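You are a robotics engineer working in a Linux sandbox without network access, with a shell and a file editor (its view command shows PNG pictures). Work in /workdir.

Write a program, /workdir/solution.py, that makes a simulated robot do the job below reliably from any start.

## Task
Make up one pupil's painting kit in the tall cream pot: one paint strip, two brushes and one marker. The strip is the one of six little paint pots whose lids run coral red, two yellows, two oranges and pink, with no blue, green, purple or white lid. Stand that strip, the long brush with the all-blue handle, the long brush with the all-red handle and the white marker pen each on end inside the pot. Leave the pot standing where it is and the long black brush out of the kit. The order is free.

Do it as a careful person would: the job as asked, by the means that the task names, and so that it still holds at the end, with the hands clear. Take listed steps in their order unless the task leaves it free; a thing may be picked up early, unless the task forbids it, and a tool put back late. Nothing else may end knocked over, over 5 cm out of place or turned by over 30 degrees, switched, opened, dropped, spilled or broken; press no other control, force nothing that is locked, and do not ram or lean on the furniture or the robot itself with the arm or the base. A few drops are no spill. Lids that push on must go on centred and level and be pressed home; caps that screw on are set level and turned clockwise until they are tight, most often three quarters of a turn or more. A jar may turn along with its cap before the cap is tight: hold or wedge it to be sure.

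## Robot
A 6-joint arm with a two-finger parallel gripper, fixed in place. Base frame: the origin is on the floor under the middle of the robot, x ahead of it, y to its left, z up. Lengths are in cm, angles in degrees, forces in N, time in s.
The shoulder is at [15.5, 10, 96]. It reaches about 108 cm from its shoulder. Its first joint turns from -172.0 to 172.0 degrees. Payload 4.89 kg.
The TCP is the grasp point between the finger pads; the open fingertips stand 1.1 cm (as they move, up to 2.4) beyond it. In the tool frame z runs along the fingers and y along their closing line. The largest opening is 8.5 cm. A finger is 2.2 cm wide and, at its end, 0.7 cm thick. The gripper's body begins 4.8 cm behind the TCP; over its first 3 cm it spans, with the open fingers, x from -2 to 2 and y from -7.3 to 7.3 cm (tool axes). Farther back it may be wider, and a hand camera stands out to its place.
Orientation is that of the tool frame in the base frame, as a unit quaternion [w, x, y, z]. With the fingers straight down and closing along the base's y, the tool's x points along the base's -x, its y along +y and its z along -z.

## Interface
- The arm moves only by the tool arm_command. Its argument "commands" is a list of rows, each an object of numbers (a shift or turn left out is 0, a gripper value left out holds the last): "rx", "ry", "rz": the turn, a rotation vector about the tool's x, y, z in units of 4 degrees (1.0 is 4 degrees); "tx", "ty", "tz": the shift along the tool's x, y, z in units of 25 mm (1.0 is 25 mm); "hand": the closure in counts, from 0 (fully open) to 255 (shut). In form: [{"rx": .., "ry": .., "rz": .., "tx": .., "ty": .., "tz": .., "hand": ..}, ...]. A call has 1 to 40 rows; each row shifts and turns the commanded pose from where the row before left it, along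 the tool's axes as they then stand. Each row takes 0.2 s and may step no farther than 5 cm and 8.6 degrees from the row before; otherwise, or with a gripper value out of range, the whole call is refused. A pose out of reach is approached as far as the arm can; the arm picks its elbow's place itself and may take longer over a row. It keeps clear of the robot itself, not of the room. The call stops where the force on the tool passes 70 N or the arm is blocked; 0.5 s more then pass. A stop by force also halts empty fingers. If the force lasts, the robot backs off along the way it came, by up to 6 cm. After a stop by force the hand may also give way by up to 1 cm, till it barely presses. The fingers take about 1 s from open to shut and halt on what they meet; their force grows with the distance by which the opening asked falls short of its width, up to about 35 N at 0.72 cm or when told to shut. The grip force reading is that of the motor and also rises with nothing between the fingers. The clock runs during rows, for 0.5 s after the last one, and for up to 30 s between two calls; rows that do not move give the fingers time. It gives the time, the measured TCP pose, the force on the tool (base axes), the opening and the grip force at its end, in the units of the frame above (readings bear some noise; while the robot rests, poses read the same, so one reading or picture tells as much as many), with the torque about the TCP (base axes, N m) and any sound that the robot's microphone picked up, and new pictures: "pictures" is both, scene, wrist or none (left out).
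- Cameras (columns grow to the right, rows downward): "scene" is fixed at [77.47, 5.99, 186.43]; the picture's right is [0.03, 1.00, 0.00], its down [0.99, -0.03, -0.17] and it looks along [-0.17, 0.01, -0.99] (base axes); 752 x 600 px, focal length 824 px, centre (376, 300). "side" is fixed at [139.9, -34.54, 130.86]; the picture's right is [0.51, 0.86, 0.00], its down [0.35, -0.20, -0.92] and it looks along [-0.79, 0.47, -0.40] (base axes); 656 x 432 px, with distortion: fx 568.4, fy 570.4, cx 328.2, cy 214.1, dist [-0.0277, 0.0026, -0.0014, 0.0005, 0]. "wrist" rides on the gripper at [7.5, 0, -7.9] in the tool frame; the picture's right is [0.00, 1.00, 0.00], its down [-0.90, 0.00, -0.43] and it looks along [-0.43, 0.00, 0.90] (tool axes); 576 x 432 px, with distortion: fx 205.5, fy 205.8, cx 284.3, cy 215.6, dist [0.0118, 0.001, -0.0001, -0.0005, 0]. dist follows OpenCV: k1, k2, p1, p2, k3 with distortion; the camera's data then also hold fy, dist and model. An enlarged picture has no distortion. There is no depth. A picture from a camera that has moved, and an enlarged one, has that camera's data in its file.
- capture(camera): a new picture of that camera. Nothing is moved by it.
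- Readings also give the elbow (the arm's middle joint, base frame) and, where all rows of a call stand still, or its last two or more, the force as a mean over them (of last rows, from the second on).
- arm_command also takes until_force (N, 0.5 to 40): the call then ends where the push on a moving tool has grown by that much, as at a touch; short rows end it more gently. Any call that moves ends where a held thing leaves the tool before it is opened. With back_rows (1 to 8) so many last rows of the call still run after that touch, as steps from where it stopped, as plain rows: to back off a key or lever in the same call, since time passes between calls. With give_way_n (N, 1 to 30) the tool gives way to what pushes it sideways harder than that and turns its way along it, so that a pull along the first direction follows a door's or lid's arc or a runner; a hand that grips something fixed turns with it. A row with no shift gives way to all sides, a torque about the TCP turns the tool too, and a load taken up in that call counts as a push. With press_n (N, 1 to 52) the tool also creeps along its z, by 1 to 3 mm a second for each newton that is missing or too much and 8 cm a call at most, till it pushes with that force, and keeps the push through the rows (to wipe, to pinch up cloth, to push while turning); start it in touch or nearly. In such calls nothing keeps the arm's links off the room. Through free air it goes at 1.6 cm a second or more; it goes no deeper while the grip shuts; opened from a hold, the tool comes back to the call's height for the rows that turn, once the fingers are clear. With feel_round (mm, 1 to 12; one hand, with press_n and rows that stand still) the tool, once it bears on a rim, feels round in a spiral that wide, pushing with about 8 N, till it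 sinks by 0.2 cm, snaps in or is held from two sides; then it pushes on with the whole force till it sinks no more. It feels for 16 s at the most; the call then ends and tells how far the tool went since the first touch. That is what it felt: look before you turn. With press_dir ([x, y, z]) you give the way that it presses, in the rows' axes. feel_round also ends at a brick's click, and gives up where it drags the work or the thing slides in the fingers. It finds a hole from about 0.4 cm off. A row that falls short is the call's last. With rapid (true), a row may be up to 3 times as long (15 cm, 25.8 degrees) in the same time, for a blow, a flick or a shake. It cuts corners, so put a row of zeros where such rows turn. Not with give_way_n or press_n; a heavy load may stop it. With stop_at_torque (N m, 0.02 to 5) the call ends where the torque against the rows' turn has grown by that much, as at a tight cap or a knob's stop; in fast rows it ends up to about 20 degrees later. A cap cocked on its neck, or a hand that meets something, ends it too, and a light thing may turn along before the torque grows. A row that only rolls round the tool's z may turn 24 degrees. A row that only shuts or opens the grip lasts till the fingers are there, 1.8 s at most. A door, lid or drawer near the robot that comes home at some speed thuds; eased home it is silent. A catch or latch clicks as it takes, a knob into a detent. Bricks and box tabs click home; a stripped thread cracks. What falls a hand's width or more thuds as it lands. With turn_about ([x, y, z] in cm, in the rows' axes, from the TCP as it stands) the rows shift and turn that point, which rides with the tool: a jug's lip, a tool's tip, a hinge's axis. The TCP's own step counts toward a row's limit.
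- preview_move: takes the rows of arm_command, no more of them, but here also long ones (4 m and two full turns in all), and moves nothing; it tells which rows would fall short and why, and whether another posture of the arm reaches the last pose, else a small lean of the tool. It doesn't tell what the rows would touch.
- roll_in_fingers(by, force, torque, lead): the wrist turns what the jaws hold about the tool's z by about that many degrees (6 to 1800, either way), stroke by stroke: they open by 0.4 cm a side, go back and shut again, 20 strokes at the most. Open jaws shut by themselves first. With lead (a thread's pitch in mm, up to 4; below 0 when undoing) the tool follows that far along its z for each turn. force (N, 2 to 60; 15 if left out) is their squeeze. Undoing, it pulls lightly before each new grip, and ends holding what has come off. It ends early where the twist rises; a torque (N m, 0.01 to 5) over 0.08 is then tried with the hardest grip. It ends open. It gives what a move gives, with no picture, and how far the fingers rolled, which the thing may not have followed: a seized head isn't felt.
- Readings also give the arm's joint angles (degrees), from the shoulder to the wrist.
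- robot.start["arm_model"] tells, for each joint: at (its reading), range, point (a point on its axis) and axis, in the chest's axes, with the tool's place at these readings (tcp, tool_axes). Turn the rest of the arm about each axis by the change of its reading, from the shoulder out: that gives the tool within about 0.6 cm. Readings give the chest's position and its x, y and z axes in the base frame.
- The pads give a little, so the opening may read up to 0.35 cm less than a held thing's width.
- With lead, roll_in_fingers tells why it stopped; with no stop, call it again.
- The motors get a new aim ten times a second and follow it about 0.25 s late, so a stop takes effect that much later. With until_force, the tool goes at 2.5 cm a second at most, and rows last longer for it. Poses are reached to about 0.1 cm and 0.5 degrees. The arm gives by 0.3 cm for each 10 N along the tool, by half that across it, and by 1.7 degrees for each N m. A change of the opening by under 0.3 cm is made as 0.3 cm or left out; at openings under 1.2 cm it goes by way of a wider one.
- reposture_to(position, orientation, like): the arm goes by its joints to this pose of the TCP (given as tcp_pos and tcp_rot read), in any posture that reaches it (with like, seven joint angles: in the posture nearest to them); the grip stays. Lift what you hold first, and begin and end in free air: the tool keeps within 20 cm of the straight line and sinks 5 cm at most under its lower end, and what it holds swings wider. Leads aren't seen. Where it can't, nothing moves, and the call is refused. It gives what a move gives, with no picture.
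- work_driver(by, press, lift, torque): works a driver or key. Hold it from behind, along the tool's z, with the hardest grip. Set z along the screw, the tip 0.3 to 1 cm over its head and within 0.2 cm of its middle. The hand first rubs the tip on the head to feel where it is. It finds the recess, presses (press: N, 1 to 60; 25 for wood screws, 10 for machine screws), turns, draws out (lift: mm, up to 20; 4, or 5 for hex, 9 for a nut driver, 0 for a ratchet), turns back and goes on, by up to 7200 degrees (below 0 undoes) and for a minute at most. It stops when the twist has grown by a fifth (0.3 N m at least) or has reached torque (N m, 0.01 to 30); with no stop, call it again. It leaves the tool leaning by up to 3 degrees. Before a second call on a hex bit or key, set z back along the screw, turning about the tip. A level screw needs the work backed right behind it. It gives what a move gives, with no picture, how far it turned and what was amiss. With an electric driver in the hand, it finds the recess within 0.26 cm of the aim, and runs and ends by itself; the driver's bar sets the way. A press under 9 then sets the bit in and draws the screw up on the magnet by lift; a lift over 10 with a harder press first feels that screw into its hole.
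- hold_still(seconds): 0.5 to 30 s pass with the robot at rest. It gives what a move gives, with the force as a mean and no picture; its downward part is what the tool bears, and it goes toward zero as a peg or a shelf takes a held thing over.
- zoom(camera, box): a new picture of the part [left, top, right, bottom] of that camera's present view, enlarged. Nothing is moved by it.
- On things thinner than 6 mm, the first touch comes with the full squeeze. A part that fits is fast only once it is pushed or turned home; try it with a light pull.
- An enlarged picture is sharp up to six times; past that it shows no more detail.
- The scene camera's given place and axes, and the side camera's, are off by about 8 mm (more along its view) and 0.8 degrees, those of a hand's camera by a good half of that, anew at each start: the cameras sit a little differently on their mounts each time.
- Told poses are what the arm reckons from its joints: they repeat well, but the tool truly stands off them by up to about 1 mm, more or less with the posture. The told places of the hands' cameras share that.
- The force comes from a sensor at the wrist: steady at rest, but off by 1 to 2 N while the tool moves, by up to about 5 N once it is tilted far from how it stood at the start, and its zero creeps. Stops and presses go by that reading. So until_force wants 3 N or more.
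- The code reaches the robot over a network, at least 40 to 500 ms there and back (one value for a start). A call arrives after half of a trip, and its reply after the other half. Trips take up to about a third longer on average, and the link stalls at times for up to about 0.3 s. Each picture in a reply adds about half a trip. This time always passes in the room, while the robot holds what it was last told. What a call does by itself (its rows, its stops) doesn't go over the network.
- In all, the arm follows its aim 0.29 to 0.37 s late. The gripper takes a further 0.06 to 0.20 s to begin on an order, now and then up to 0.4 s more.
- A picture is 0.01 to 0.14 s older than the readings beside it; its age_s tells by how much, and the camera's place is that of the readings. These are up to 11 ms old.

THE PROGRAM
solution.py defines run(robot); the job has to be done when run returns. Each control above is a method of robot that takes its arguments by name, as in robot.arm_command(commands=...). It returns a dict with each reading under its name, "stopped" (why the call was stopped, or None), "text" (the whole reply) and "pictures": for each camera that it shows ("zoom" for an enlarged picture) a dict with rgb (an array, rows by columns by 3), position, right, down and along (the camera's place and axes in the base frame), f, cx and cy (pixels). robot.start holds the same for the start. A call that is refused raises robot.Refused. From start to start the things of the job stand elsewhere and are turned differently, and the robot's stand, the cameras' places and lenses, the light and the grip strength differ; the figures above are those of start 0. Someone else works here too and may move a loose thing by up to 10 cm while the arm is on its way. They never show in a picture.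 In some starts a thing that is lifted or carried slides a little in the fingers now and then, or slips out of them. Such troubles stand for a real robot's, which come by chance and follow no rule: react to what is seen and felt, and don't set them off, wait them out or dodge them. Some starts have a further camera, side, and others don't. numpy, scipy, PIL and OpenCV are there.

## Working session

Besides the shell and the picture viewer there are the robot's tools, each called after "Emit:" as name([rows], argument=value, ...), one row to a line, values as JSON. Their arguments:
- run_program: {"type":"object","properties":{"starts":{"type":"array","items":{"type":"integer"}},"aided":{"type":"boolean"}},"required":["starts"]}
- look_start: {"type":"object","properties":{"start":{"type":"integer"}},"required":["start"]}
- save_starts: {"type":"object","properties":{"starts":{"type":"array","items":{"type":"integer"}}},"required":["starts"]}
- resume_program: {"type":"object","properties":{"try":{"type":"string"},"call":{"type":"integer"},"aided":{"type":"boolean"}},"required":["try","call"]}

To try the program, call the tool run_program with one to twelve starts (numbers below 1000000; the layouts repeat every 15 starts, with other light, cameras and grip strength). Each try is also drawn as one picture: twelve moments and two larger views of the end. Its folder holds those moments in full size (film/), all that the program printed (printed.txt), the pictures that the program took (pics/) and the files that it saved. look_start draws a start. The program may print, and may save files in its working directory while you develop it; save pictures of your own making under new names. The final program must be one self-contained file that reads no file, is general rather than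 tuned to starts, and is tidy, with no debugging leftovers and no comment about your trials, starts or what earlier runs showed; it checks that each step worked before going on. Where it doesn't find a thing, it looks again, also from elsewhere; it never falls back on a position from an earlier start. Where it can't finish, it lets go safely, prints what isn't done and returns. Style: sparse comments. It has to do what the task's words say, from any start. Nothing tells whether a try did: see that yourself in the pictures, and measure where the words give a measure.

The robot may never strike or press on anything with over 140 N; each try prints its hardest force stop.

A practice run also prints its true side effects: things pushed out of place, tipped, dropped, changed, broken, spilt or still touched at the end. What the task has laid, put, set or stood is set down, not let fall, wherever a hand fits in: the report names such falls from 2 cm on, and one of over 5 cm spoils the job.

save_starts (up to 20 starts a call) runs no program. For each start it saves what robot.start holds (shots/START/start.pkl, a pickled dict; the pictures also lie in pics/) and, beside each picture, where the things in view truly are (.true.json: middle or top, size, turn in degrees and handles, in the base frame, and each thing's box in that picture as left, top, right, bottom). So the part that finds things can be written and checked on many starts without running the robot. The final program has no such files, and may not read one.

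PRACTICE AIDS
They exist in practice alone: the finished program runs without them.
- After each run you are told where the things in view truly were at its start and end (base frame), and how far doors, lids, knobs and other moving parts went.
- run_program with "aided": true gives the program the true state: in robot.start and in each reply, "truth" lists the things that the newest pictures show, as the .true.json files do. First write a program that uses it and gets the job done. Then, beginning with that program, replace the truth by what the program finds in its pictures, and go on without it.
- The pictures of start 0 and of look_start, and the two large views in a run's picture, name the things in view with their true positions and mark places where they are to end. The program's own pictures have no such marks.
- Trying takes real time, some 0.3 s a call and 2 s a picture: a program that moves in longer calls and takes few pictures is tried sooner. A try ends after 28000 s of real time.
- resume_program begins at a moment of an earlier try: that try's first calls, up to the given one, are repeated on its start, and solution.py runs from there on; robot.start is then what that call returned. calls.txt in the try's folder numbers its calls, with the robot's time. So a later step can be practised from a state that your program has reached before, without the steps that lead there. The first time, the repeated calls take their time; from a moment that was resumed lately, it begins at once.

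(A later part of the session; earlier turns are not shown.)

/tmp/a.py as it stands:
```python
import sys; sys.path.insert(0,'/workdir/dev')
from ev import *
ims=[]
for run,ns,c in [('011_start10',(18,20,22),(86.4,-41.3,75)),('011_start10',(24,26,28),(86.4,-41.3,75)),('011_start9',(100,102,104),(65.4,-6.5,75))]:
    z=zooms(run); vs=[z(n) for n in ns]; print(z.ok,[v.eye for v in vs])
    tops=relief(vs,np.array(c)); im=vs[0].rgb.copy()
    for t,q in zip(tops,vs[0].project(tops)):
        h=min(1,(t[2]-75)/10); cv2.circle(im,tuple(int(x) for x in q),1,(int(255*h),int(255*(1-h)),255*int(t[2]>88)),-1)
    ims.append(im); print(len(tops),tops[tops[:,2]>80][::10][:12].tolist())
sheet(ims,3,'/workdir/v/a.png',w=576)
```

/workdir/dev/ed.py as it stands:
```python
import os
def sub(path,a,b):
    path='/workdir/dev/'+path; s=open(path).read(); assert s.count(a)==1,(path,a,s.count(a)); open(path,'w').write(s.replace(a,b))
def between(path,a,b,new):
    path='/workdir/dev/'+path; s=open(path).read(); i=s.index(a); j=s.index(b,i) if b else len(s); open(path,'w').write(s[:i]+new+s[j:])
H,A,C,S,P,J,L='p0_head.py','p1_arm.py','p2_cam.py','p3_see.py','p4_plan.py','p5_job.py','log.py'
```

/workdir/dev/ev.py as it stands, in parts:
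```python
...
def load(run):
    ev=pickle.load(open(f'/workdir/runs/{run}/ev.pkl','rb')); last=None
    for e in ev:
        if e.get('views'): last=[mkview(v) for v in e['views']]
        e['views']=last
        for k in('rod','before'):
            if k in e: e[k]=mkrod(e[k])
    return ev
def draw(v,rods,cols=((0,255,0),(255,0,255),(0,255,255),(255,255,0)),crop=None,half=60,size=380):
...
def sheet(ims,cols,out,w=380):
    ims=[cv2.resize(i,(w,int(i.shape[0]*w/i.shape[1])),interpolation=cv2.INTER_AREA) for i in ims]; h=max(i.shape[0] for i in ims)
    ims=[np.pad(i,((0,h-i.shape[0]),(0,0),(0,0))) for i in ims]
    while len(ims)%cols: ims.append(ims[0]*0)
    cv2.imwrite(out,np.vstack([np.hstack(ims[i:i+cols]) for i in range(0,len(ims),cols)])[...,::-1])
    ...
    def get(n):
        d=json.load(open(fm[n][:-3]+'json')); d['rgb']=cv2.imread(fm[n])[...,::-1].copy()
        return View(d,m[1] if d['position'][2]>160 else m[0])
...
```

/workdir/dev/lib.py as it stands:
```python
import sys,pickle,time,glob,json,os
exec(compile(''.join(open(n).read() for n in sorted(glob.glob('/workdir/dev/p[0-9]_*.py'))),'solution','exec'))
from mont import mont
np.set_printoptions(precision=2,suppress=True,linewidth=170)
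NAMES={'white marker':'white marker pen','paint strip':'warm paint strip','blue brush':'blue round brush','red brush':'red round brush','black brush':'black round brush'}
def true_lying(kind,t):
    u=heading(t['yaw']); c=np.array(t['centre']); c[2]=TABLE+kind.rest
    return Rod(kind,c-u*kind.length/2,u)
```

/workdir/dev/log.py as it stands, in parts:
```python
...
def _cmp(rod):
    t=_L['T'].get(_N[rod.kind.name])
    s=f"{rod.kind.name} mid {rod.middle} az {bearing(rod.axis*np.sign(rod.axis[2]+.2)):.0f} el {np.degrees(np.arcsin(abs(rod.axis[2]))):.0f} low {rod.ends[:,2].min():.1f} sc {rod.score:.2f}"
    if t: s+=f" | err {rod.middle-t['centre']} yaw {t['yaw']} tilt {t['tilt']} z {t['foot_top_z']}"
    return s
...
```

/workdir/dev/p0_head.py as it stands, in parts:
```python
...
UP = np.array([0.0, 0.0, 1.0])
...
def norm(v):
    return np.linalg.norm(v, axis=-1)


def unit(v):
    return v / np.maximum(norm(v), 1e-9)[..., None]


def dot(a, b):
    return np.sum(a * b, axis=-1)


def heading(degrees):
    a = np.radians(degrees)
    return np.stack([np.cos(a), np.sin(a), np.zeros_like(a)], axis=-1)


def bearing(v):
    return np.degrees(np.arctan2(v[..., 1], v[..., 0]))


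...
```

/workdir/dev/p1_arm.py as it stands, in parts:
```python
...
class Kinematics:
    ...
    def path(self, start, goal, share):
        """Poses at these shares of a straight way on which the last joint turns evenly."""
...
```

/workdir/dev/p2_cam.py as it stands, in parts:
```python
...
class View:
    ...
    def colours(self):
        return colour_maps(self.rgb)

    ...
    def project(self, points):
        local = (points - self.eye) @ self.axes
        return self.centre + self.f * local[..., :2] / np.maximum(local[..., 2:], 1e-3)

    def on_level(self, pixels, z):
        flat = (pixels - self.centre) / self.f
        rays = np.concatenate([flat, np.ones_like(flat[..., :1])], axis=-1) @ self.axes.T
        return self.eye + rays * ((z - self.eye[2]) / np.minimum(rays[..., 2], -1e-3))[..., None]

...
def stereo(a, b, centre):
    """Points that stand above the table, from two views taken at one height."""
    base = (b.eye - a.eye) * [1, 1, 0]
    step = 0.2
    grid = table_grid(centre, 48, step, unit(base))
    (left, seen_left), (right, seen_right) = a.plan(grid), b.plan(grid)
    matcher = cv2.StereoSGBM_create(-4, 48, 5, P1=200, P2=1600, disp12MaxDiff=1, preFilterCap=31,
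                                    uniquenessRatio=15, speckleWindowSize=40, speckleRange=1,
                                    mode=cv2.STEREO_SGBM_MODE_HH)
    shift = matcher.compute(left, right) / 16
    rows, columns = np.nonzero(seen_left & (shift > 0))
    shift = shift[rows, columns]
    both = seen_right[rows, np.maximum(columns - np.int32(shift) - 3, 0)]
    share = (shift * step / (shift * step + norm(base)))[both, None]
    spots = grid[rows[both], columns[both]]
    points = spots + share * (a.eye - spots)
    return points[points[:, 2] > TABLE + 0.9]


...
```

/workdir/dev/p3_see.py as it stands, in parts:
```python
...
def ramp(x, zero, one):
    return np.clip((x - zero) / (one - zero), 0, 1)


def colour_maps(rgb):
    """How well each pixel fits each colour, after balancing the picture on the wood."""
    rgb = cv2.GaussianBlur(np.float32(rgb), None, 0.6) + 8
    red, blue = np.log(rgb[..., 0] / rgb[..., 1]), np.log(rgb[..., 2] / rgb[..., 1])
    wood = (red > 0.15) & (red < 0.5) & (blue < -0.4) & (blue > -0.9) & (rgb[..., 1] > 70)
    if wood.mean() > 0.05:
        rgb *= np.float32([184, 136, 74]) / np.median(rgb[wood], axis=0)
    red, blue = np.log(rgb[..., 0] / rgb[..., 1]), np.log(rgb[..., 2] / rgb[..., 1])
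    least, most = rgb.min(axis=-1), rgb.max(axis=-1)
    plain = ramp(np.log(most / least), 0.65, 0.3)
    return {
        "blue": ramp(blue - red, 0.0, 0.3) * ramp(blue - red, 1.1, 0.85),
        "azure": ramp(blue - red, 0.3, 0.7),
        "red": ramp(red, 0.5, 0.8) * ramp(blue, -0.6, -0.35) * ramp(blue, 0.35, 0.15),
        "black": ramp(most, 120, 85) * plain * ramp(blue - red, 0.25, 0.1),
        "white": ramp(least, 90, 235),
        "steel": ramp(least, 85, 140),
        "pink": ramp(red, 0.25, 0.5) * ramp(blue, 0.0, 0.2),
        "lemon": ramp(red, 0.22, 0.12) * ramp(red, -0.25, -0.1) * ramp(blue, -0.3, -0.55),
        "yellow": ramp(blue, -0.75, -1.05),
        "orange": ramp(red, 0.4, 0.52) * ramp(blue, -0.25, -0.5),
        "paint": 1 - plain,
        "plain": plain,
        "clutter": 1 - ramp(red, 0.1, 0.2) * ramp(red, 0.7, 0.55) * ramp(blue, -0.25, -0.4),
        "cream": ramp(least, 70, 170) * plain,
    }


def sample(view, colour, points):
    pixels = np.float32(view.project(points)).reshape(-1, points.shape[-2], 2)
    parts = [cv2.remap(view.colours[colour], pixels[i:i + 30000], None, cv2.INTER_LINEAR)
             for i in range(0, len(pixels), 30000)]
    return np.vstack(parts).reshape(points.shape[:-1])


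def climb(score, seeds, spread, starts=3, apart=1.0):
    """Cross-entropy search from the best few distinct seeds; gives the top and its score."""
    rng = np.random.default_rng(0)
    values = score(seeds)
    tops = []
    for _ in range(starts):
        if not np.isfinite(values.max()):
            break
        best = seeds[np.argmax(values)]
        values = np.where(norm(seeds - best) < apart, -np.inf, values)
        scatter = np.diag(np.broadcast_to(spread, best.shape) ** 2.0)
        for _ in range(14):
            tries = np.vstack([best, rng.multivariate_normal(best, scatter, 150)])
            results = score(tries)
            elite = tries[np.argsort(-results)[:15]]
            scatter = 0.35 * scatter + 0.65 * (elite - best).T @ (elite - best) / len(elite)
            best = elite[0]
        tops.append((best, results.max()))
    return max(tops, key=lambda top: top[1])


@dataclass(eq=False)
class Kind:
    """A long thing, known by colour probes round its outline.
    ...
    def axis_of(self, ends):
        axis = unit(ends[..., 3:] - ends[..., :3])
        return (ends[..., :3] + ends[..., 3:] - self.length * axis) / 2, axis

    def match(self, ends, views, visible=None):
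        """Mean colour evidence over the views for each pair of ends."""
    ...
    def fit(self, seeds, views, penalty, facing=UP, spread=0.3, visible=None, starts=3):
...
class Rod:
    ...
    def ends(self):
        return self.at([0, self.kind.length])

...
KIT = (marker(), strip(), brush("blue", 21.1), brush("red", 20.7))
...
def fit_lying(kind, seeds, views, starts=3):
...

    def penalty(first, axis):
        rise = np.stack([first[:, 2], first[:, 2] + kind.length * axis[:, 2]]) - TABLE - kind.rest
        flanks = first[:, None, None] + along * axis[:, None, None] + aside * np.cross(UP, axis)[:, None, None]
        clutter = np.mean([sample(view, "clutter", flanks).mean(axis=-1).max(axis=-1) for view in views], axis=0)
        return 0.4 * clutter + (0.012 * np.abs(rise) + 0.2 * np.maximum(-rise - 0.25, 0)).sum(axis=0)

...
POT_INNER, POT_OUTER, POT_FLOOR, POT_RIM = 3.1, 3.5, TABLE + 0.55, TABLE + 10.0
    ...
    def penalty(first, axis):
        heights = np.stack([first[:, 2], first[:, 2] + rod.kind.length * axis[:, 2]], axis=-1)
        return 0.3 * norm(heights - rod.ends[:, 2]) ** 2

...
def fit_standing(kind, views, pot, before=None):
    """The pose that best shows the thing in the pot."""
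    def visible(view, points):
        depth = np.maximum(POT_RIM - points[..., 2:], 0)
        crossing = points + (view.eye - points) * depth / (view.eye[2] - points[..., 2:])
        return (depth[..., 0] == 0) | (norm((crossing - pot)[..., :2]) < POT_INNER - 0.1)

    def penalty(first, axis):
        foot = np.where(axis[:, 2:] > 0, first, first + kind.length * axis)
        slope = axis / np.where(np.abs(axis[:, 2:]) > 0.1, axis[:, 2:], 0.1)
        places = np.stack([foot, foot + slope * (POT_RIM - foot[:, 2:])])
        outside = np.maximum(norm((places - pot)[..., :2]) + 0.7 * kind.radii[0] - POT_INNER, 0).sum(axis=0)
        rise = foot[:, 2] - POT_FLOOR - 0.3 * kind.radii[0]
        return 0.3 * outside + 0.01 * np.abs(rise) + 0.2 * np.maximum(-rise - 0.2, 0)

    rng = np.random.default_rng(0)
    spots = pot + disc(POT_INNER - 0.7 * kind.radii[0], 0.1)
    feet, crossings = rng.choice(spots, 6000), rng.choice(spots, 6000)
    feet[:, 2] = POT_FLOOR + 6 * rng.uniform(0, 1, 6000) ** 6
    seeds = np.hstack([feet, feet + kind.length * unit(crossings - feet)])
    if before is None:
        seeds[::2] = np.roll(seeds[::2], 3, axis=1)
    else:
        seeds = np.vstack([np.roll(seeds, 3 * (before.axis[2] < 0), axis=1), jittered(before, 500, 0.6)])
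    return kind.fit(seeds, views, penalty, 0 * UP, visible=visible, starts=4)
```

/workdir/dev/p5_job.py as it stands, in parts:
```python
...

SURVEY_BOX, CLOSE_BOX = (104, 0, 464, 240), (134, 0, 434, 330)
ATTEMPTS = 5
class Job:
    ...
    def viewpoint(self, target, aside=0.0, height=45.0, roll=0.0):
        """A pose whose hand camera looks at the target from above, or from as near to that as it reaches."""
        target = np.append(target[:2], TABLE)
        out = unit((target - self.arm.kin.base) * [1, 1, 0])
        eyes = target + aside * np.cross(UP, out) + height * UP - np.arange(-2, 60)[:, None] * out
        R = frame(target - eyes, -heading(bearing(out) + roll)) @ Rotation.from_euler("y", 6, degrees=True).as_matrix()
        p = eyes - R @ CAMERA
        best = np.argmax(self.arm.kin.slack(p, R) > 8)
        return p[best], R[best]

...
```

View /workdir/v/a.png

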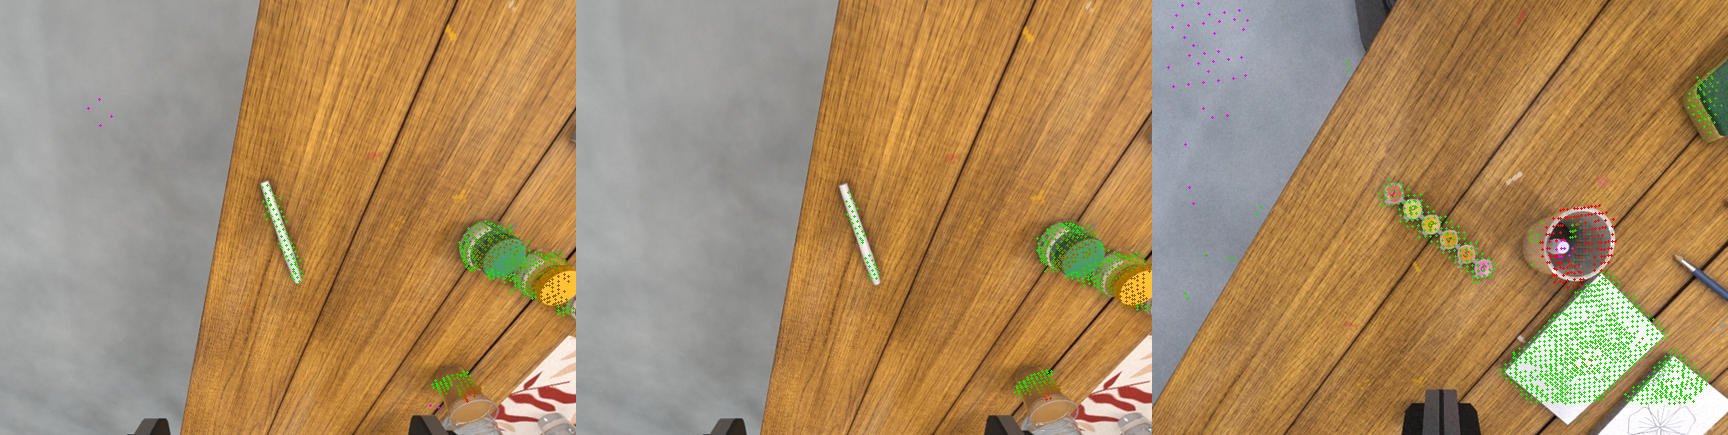

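```bash
cd /workdir/dev; python3 - <<'E'
import json,glob,collections
top=collections.defaultdict(float)
for f in glob.glob('/workdir/shots/*/pics/*scene.true.json'):
    d=json.load(open(f)); d=d if isinstance(d,list) else d.get('things',d)
    for t in d: top[t['name']]=max(top[t['name']],t.get('foot_top_z',[0,0])[1])
print(sorted(((round(v-75,1),k) for k,v in top.items()),reverse=True)[:12])
from ed import *
sub(C,"cv2.StereoSGBM_create(-4, 48, 5,","cv2.StereoSGBM_create(-21, 48, 5,")
sub(C,"""    rows, columns = np.nonzero(seen_left & (shift > 0))
""","""    contrast = cv2.morphologyEx(cv2.blur(left, (3, 3)), cv2.MORPH_GRADIENT, np.ones((9, 9)))
    rows, columns = np.nonzero(seen_left & (contrast > 12) & (shift > 0) & (shift < 24))
""")
E
python3 /tmp/a.py | cut -c1-300
```

```text
[(10.0, 'brush pot'), (9.5, 'craft dryer plug'), (7.8, 'rubber stamp'), (6.3, 'green jar lid'), (6.0, 'green paint jar'), (1.6, 'warm paint strip'), (1.6, 'leaf canvas block'), (1.6, 'flower canvas block'), (1.5, 'white marker pen'), (1.4, 'ink pad'), (1.1, 'red round brush'), (1.1, 'blue round brush')]
True [array([ 72.7 , -34.07, 120.34]), array([ 69.53, -29.39, 120.3 ]), array([ 66.97, -34.37, 120.38])]
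486 [[97.3, -18.9, 80.5], [98.0, -18.9, 80.5], [98.0, -15.399999999999999, 80.5], [99.39999999999999, -19.599999999999998, 80.5], [100.1, -18.9, 81.19999999999999], [105.0, -10.5, 80.5], [105.69999999999999, -11.899999999999999, 80.5], [106.39999999999999, -12.6, 81.19999999999999], [107.1, -11.8999
True [array([ 72.46, -34.16, 120.39]), array([ 69.42, -29.6 , 120.31]), array([ 66.92, -34.33, 120.39])]
453 [[97.3, -18.2, 80.5], [98.0, -18.2, 81.19999999999999], [98.69999999999999, -18.9, 80.5], [99.39999999999999, -18.9, 80.5], [100.1, -18.2, 80.5], [105.69999999999999, -13.299999999999999, 81.19999999999999], [106.39999999999999, -13.299999999999999, 80.5], [107.1, -13.299999999999999, 80.5], [10
True [array([ 67.13,  -6.95, 120.32]), array([ 62.81,  -3.54, 120.53]), array([ 62.25,  -9.09, 120.51])]
1104 [[65.1, 5.6, 84.69999999999999], [65.1, 9.1, 85.39999999999999], [65.8, 7.699999999999999, 84.0], [66.5, 4.199999999999999, 84.69999999999999], [66.5, 9.1, 85.39999999999999], [67.19999999999999, 9.799999999999999, 84.0], [67.89999999999999, 4.8999999999999995, 85.39999999999999], [68.6, 4.1999
```

View /workdir/v/a.png

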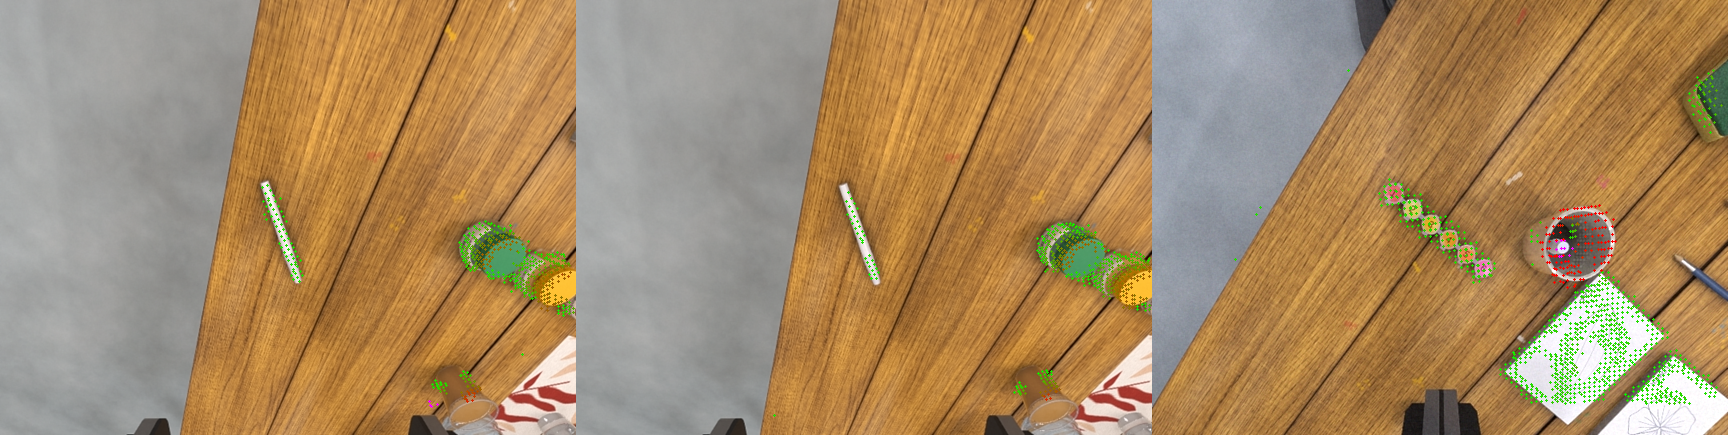

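```bash
cd /workdir/dev; python3 - <<'E'
from ed import *
sub(J,"SURVEY_BOX, CLOSE_BOX = (104, 0, 464, 240)","SURVEY_BOX, CLOSE_BOX = (124, 0, 444, 240)")
sub(J,""" -heading(bearing(out) + roll)) @ Rotation.from_euler("y", 6, degrees=True).as_matrix()""",""" -heading(bearing(out) + roll))""")
E
cat > /tmp/a.py <<'E'
import sys; sys.path.insert(0,'/workdir/dev')
from ev import *
ims=[]
for run,k in [('011_start7',2),('011_start8',1),('011_start10',3),('011_start12',2)]:
    groups={}
    for e in load(run):
        if e['what']=='stand': groups.setdefault(e['n'],[]).append(e)
    g=list(groups.values())[k]
    for i in (0,1,3,4): ims.append(draw(g[0]['views'][i],[e['rod'] for e in g],crop=g[0]['pot']+1*UP,half=130,size=420))
sheet(ims,4,'/workdir/v/a.png',w=420)
E
python3 /tmp/a.py
```

```text
(no output)
```

View /workdir/v/a.png

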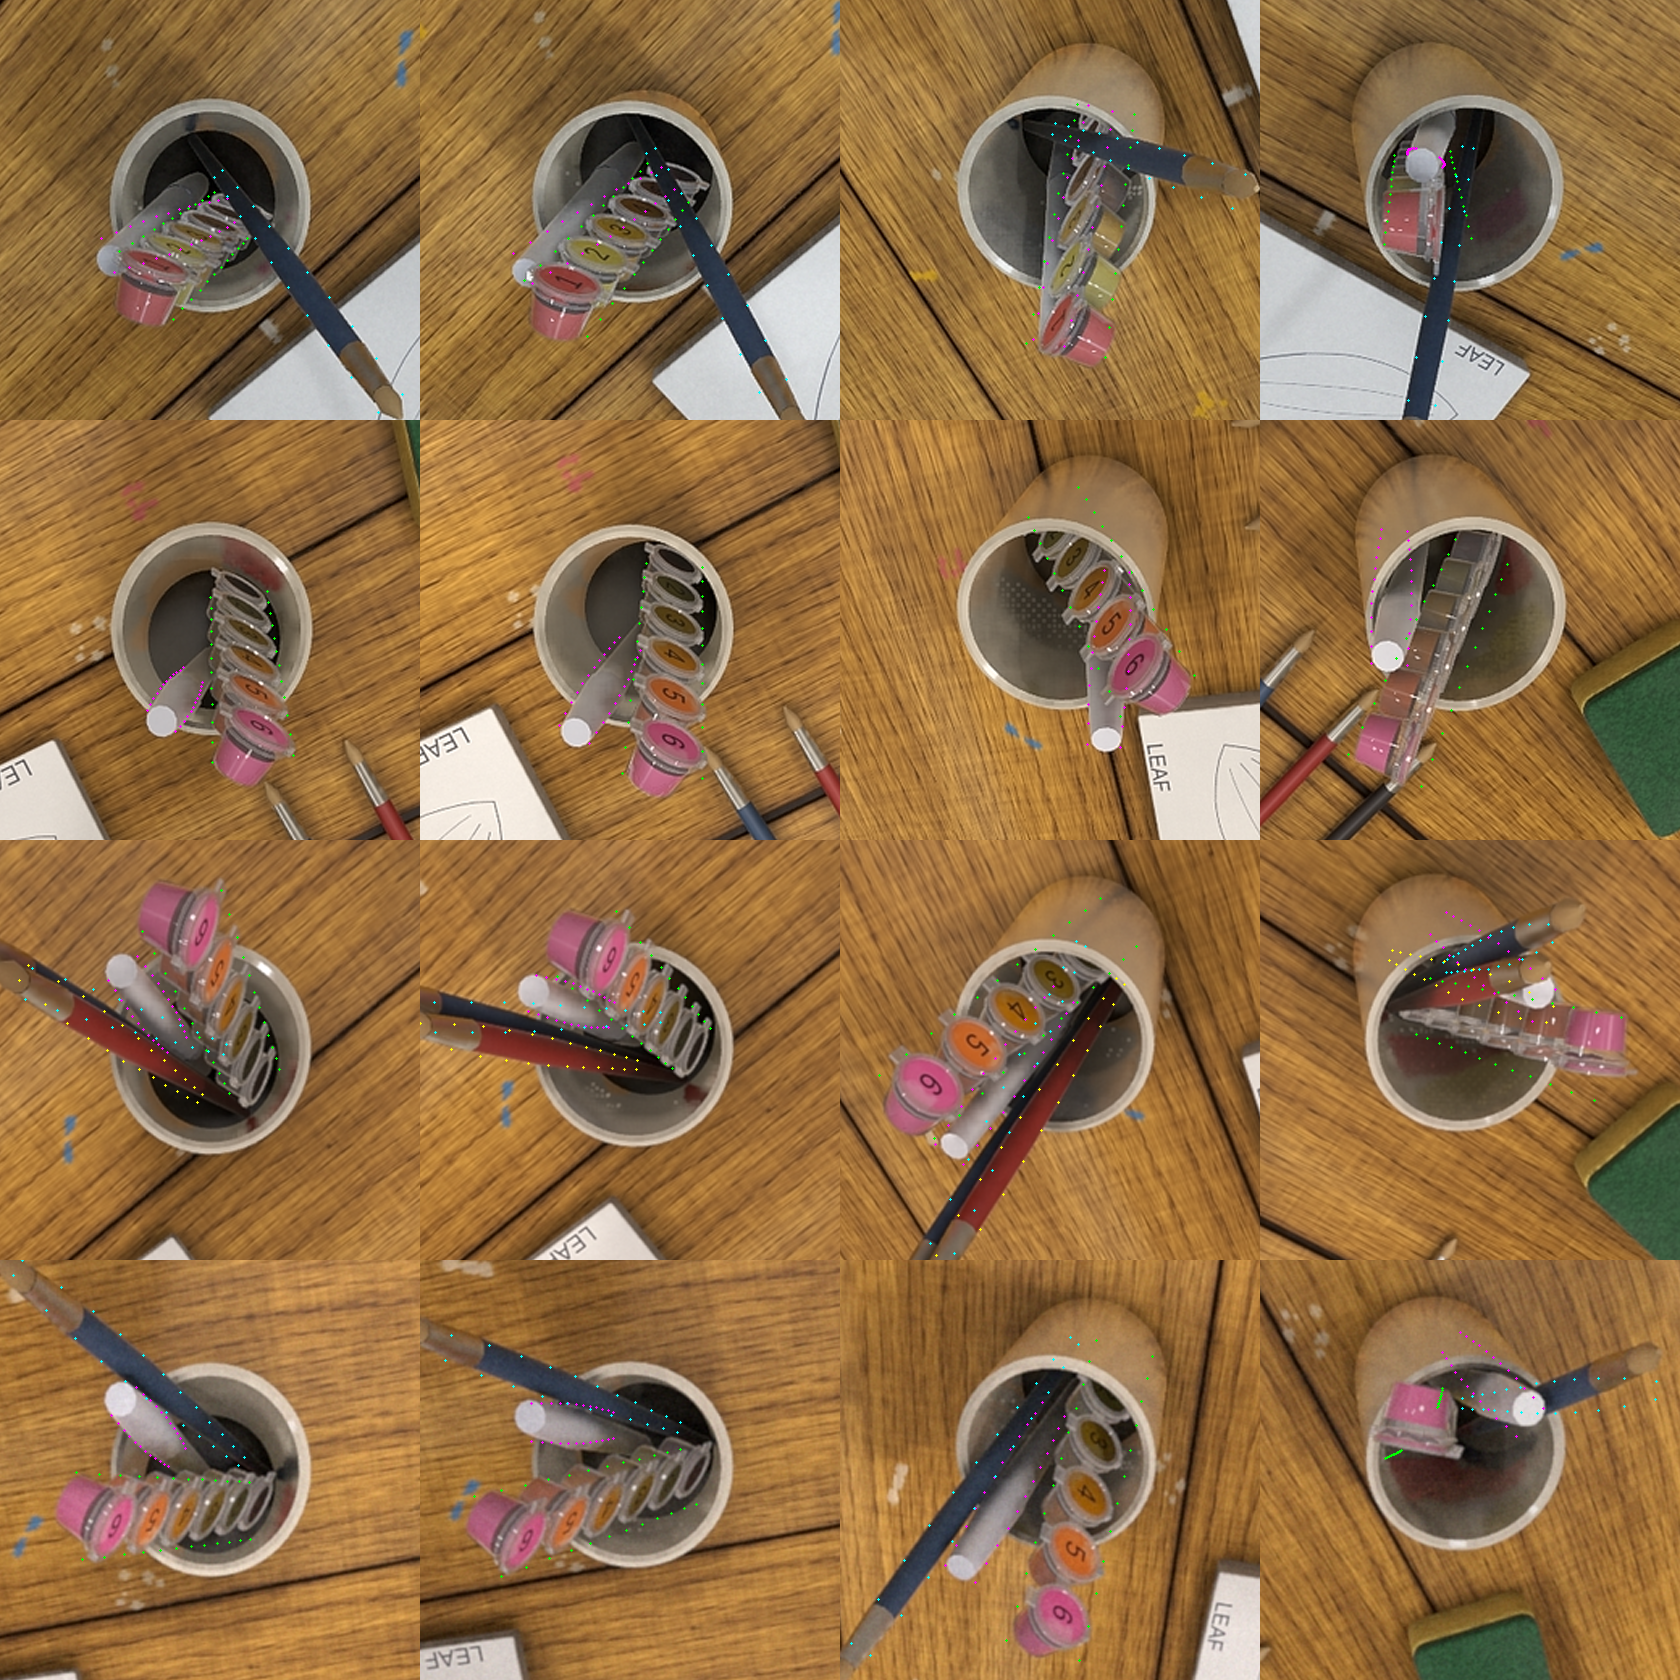

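```bash
cd /workdir; for r in runs/011_*; do echo $r $(grep -c ' held ' $r/log.txt) $(grep 'stop:' $r/log.txt | awk '{print}' | sed 's/.*much *a* *//; s/\[[^]]*\] //' | tr '\n' ' ' | cut -c1-330); done; cat > dev/t_stand.py <<'E'
from ev import *
from multiprocessing import Pool
def true_rod(k,t,pot):
    lo,hi=t['foot_top_z']; c=np.array(t['centre'],float)
    if lo<74.9 or hi<84: return None
    r=k.radii[0]*.8
    el=np.radians(min(np.arange(40,90.1,.25),key=lambda e:abs(k.length*np.sin(np.radians(e))+(2*r+ (0.8 if 'brush' in k.name else 0))*np.cos(np.radians(e))-(hi-lo))))
    if 'brush' in k.name: el=np.arcsin(min(1,(c[2]-75.75)/(k.length/2)))
    else:
        el=np.arccos(np.clip(np.cos(el),0,1))
    best=min((np.cos(el)*s*heading(t['yaw'])+np.sin(el)*UP for s in(1,-1)),key=lambda u:norm((c-u*k.length/2-pot)[:2]))
    return Rod(k,c-best*k.length/2,best)
def cases(runs):
    out=[]
    for run in runs:
        groups={}
        for e in load(run):
            if e['what']=='stand': groups.setdefault(e['n'],[]).append(e)
        for n,g in groups.items(): out.append((run,n,g))
    return out
def level(r,z): return (r.first+r.axis*(z-r.first[2])/r.axis[2])[:2]
def work(run):
    L=[]
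    for run,n,g in cases([run]):
        for k in KIT:
            e=[e for e in g if e['rod'].kind is k]; t=g[0]['truth'][NAMES[k.name]]; tr=true_rod(k,t,g[0]['pot'])
            if ONLY and not any(o in k.name for o in ONLY): continue
            t0=time.time(); r=fit_standing(k,g[0]['views'],g[0]['pot'],e[0]['before'] if e else None); t0=time.time()-t0
            L.append((k.name,run[-3:],n,tr is not None,r.score,[norm(level(r,z)-level(tr,z)) for z in(76,82,88)]+[r.ends[:,2].max()-tr.ends[:,2].max()] if tr else None,t0))
    return L
ONLY=os.environ.get('ONLY','').split()
if __name__=='__main__':
    R=sum(Pool(2).map(work,sys.argv[1:]),[])
    for k in KIT:
        P=[r for r in R if r[0]==k.name and r[3]]; A=[r for r in R if r[0]==k.name and not r[3]]
        if not P: continue
        E=np.array([r[5] for r in P])
        print(k.name,'present',np.sort([r[4] for r in P])[[0,1,2,len(P)//2]],'absent',np.sort([r[4] for r in A])[-4:],'err med',np.median(E,0),'max',np.abs(E).max(0),f'{np.mean([r[6] for r in P]):.1f}s',[(r[1],r[2]) for r in P if r[5][0]>1.2][:6])
E
cd dev; time python3 t_stand.py 011_start{7,8,9,10,11,12}
```

```text
runs/011_start10 4 [0.0, -0.6, 1.6] 2.83 [-1.5, -0.5, 4.6] 1.44 [-0.4, -0.1, 0.5] 4.15 [-1.4, -0.9, 4.9] 2.52 [-0.1, 0.1, 0.5] 2.4 [-2.4, -1.3, 5.3] 0.96 [-0.5, -0.1, 0.9] 2.35 [-2.9, -1.6, 5.9] 1.0
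runs/011_start11 4 [-0.8, 0.7, 0.2] 2.79 [-0.5, -0.5, 3.4] 1.43 [-0.5, 0.1, -0.3] 4.11 [-0.7, 0.6, 3.2] 2.52 [-0.2, -0.3, -0.4] 2.41 [-0.7, -0.6, 0.8] 0.95 [-0.1, -0.4, 0.7] 2.31 [0.0, -2.3, 0.0] 0.92
runs/011_start12 4 [0.6, 0.1, 0.1] 2.88 [-1.6, -0.5, -0.5] 1.48 [1.0, 0.1, 0.2] 4.12 [-1.4, -0.4, -0.4] 2.56 [0.7, -0.2, 0.8] 2.32 [-1.1, -0.5, -1.3] 0.84 [0.6, -0.4, 0.8] 2.48 [-0.1, -1.1, -1.4] 0.96
runs/011_start7 4 [0.9, 0.2, 0.8] 2.8 [-2.2, 0.3, 1.2] 1.48 [-0.7, -0.1, 0.5] 4.16 [-0.3, 0.8, 2.1] 2.52 [0.0, -0.5, 0.7] 2.39 [-1.2, 0.5, 1.2] 0.97 [0.5, 0.0, 0.8] 2.37 [-2.2, 0.8, 1.3] 0.84
runs/011_start8 4 [-0.6, -0.8, 0.8] 2.88 [0.5, 1.3, 0.7] 1.47 [-0.7, -0.4, 1.1] 4.11 [0.8, 2.7, 0.4] 2.52 [-0.5, -0.1, -0.1] 2.4 [-1.2, 1.8, 2.1] 0.96 [-0.3, -0.2, 1.3] 2.31 [-1.6, 2.2, 2.3] 0.96
runs/011_start9 5 [-0.2, -1.3, 0.5] 2.88 [-0.1, -2.0, 1.3] 1.44 [-1.0, 1.5, 0.2] 4.13 stop: stopped in row 5: the held thing left the tool; the commande [61.4, -10.78, 85.91] [-1.0, 1.0, -0.9] 0.0 [-0.6, -0.2, 0.5] 4.16 [-0.8, 0.0, 1.1] 2.56 [-0.7, 0.7, 0.8] 2.4 [-0.5, -0.2, 0.9] 0.96 [-0.2, 0.2, 0.5] 2.37 [-0.3, -2.1, 1.4] 0.8
white marker present [0.2  0.21 0.21 0.34] absent [] err med [0.53 0.48 0.95 0.43] max [2.98 1.18 1.52 0.79] 8.7s [('rt7', 96), ('rt7', 138), ('rt7', 179), ('t12', 180)]
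paint strip present [0.07 0.08 0.08 0.15] absent [0.01 0.01 0.02 0.02] err med [0.83 0.43 0.49 0.01] max [3.01 1.08 1.73 0.45] 4.6s [('t10', 190), ('t11', 97), ('t11', 139), ('t11', 181), ('t12', 180)]
blue brush present [0.12 0.15 0.16 0.42] absent [0.06 0.06 0.07 0.08] err med [1.26 0.52 0.35 0.61] max [2.53 1.32 0.52 3.16] 10.6s [('rt9', 187), ('rt9', 228), ('t10', 149), ('t10', 190), ('t12', 139), ('t12', 180)]
red brush present [0.3  0.41 0.46 0.46] absent [0.08 0.13 0.15 0.15] err med [1.37 0.72 0.29 0.35] max [3.12 1.08 1.18 0.86] 10.7s [('rt9', 228), ('t10', 190), ('t12', 180)]
real	7m6.384s
user	12m17.656s
sys	0m29.635s
```

```bash
cd /workdir/dev; python3 - <<'E'
from ed import *
between(S,"    def match(self","    def fit(self",'''    def match(self, ends, views, visible=None):
        """Mean colour evidence over the views for each pair of ends."""
        first, axis = self.axis_of(np.float32(ends[:, None]))
        total = np.zeros(len(ends))
        for view, (colour, probes) in product(views, self.probes):
            along, across, ahead, cap, weight = np.float32(probes.T)
            eye = np.float32(view.eye)
            points = first + along[:, None] * axis
            ray, side = unit(points - eye), unit(np.cross(axis, first - eye))
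            slant = dot(axis, ray)[..., None]
            ahead = ahead[:, None] + cap[:, None] * np.abs(slant)
            points = points + across[:, None] * side + ahead * unit(axis - slant * ray)
            values = sample(view, colour, points)
            total += (values * visible(view, points) if visible else values) @ weight
        return total / len(views)

''')
E
python3 - <<'E'
from ev import *
import cProfile,pstats
e=[e for e in load('011_start12') if e['what']=='stand'][-1]
pr=cProfile.Profile(); pr.enable(); r=fit_standing(e['rod'].kind,e['views'],e['pot'],e['before']); pr.disable()
print(r.score,e['rod'].score); pstats.Stats(pr).sort_stats('tottime').print_stats(7)
a=unit(np.array([1.,2,3])); ray=unit(np.array([0.,.3,-1])); side=unit(np.cross(a,ray)); print(np.cross(ray,side),unit(a-dot(a,ray)*ray))
E
```

```text
0.5475671121008017 0.5473764735982813
         97332 function calls (97330 primitive calls) in 12.313 seconds

   Ordered by: internal time
   List reduced from 172 to 7 due to restriction <7>

   ncalls  tottime  percall  cumtime  percall filename:lineno(function)
       57    2.472    0.043   12.148    0.213 solution:390(match)
     3347    2.448    0.001    2.448    0.001 {method 'reduce' of 'numpy.ufunc' objects}
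      570    2.179    0.004    3.541    0.006 solution:615(visible)
      570    1.656    0.003    1.851    0.003 solution:199(project)
     1826    0.488    0.000    2.040    0.001 solution:27(unit)
      570    0.329    0.001    0.329    0.001 {remap}


[0.34 0.9  0.27] [0.34 0.9  0.27]
```

```bash
cd /workdir/dev; python3 - <<'E'
from ed import *
between(S,"    def match(self","@dataclass\nclass Rod",'''    def match(self, ends, views, above=0.0):
        """Mean colour evidence over the views for each pair of ends; what is lower than `above` fades out."""
        first, axis = self.axis_of(ends)
        total = np.zeros(len(ends))
        for view, (colour, probes) in product(views, self.probes):
            along, across, ahead, cap, weight = np.float32(probes.T)
            start, way = (first - view.eye) @ view.axes, axis @ view.axes
            start, way, side = (np.float32(v.T[..., None]) for v in (start, way, unit(np.cross(way, start))))
            points = start + along * way
            ray = points / np.sqrt((points ** 2).sum(axis=0))
            ahead = ahead + cap * np.abs((way * ray).sum(axis=0))
            x, y, z = points + across * side + ahead * np.cross(ray, side, axis=0)
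            scale = view.f / np.maximum(z, 1e-3)
            values = view.read(colour, view.centre[0] + scale * x, view.centre[1] + scale * y)
            total += (values * ramp(first[:, 2:] + along * axis[:, 2:], above - 3, above)) @ weight
        return total / len(views)

    def fit(self, seeds, views, penalty, facing=UP, spread=0.3, above=0.0, starts=3):
        def score(ends):
            stretch = norm(ends[:, 3:] - ends[:, :3]) - self.length
            evidence = self.match(ends + np.tile(self.face * facing, 2), views, above)
            return evidence - penalty(*self.axis_of(ends)) - 0.02 * stretch ** 2

        ends, value = climb(score, seeds, spread, starts)
        return Rod(self, *self.axis_of(ends), value)


''')
between(S,"def sample(","def climb(",'''def sample(view, colour, points):
    pixels = view.project(points).reshape(-1, points.shape[-2], 2)
    return view.read(colour, pixels[..., 0], pixels[..., 1]).reshape(points.shape[:-1])


''')
sub(C,"    def on_level(self",'''    def read(self, colour, columns, rows):
        columns, rows = np.float32(columns), np.float32(rows)
        return np.vstack([cv2.remap(self.colours[colour], columns[i:i + 30000], rows[i:i + 30000], cv2.INTER_LINEAR)
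                          for i in range(0, len(rows), 30000)])

    def on_level(self''')
between(S,"    def visible(view","    def penalty(first, axis):\n        foot","")
sub(S,"0.01 * np.abs(rise) + 0.2 * np.maximum(-rise - 0.2, 0)","0.1 * np.abs(rise)")
sub(S,"    feet[:, 2] = POT_FLOOR + 6 * rng.uniform(0, 1, 6000) ** 6\n","    feet[:, 2] = POT_FLOOR + 0.3 * kind.radii[0]\n")
sub(S,"0 * UP, visible=visible, starts=4)","0 * UP, above=POT_RIM - 3, starts=4)")
sub(S,'        "paint": 1 - plain,\n','')
E
time python3 t_stand.py 011_start{7,8,9,10,11,12}
```

```text
white marker present [0.19 0.19 0.19 0.31] absent [] err med [ 0.65  0.53  1.03 -0.01] max [2.87 1.09 1.53 0.69] 2.7s [('rt7', 96), ('rt7', 138), ('rt7', 179), ('t12', 180)]
paint strip present [0.07 0.07 0.08 0.14] absent [0.01 0.01 0.02 0.02] err med [0.94 0.52 0.45 0.12] max [3.06 1.12 1.61 0.33] 1.8s [('rt7', 96), ('rt7', 179), ('t10', 190), ('t11', 97), ('t11', 139), ('t11', 181)]
blue brush present [0.1  0.13 0.14 0.4 ] absent [0.06 0.06 0.06 0.06] err med [0.82 0.3  0.38 0.42] max [2.58 1.12 0.56 0.65] 3.0s [('rt9', 187), ('rt9', 228), ('t10', 190)]
red brush present [0.29 0.39 0.42 0.42] absent [0.06 0.1  0.1  0.11] err med [1.04 0.4  0.3  0.29] max [3.5  1.24 1.04 0.9 ] 2.8s [('rt9', 228), ('t10', 190)]
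real	2m15.186s
user	4m6.984s
sys	0m7.934s
```

```bash
cd /workdir/dev; cat > /tmp/a.py <<'E'
import sys; sys.path.insert(0,'/workdir/dev')
from t_stand import *
ims=[]
for run,n,name in [('011_start9',187,'blue'),('011_start9',228,'blue'),('011_start10',190,'red'),('011_start7',96,'white')]:
    g=[g for _,m,g in cases([run]) if m==n][0]
    e=[e for e in g if name in e['rod'].kind.name][0]; k=e['rod'].kind
    r=fit_standing(k,g[0]['views'],g[0]['pot'],e['before']); tr=true_rod(k,g[0]['truth'][NAMES[k.name]],g[0]['pot']); print(r.score,g[0]['truth'][NAMES[k.name]]['centre'],r.middle)
    for i in (0,2,3,4): ims.append(draw(g[0]['views'][i],[r,tr],crop=g[0]['pot']+1*UP,half=200,size=400))
sheet(ims,4,'/workdir/v/a.png',w=400)
E
python3 /tmp/a.py
```

```text
0.1417461379986602 [66.2, 7.0, 86.1] [66.27  6.85 86.13]
0.12877589841167425 [66.2, 7.0, 86.1] [66.34  6.68 86.11]
0.4240424787707849 [72.2, 5.6, 85.2] [72.08  5.35 85.58]
0.19475864939263315 [78.9, 1.7, 82.6] [79.53  2.34 82.39]
```

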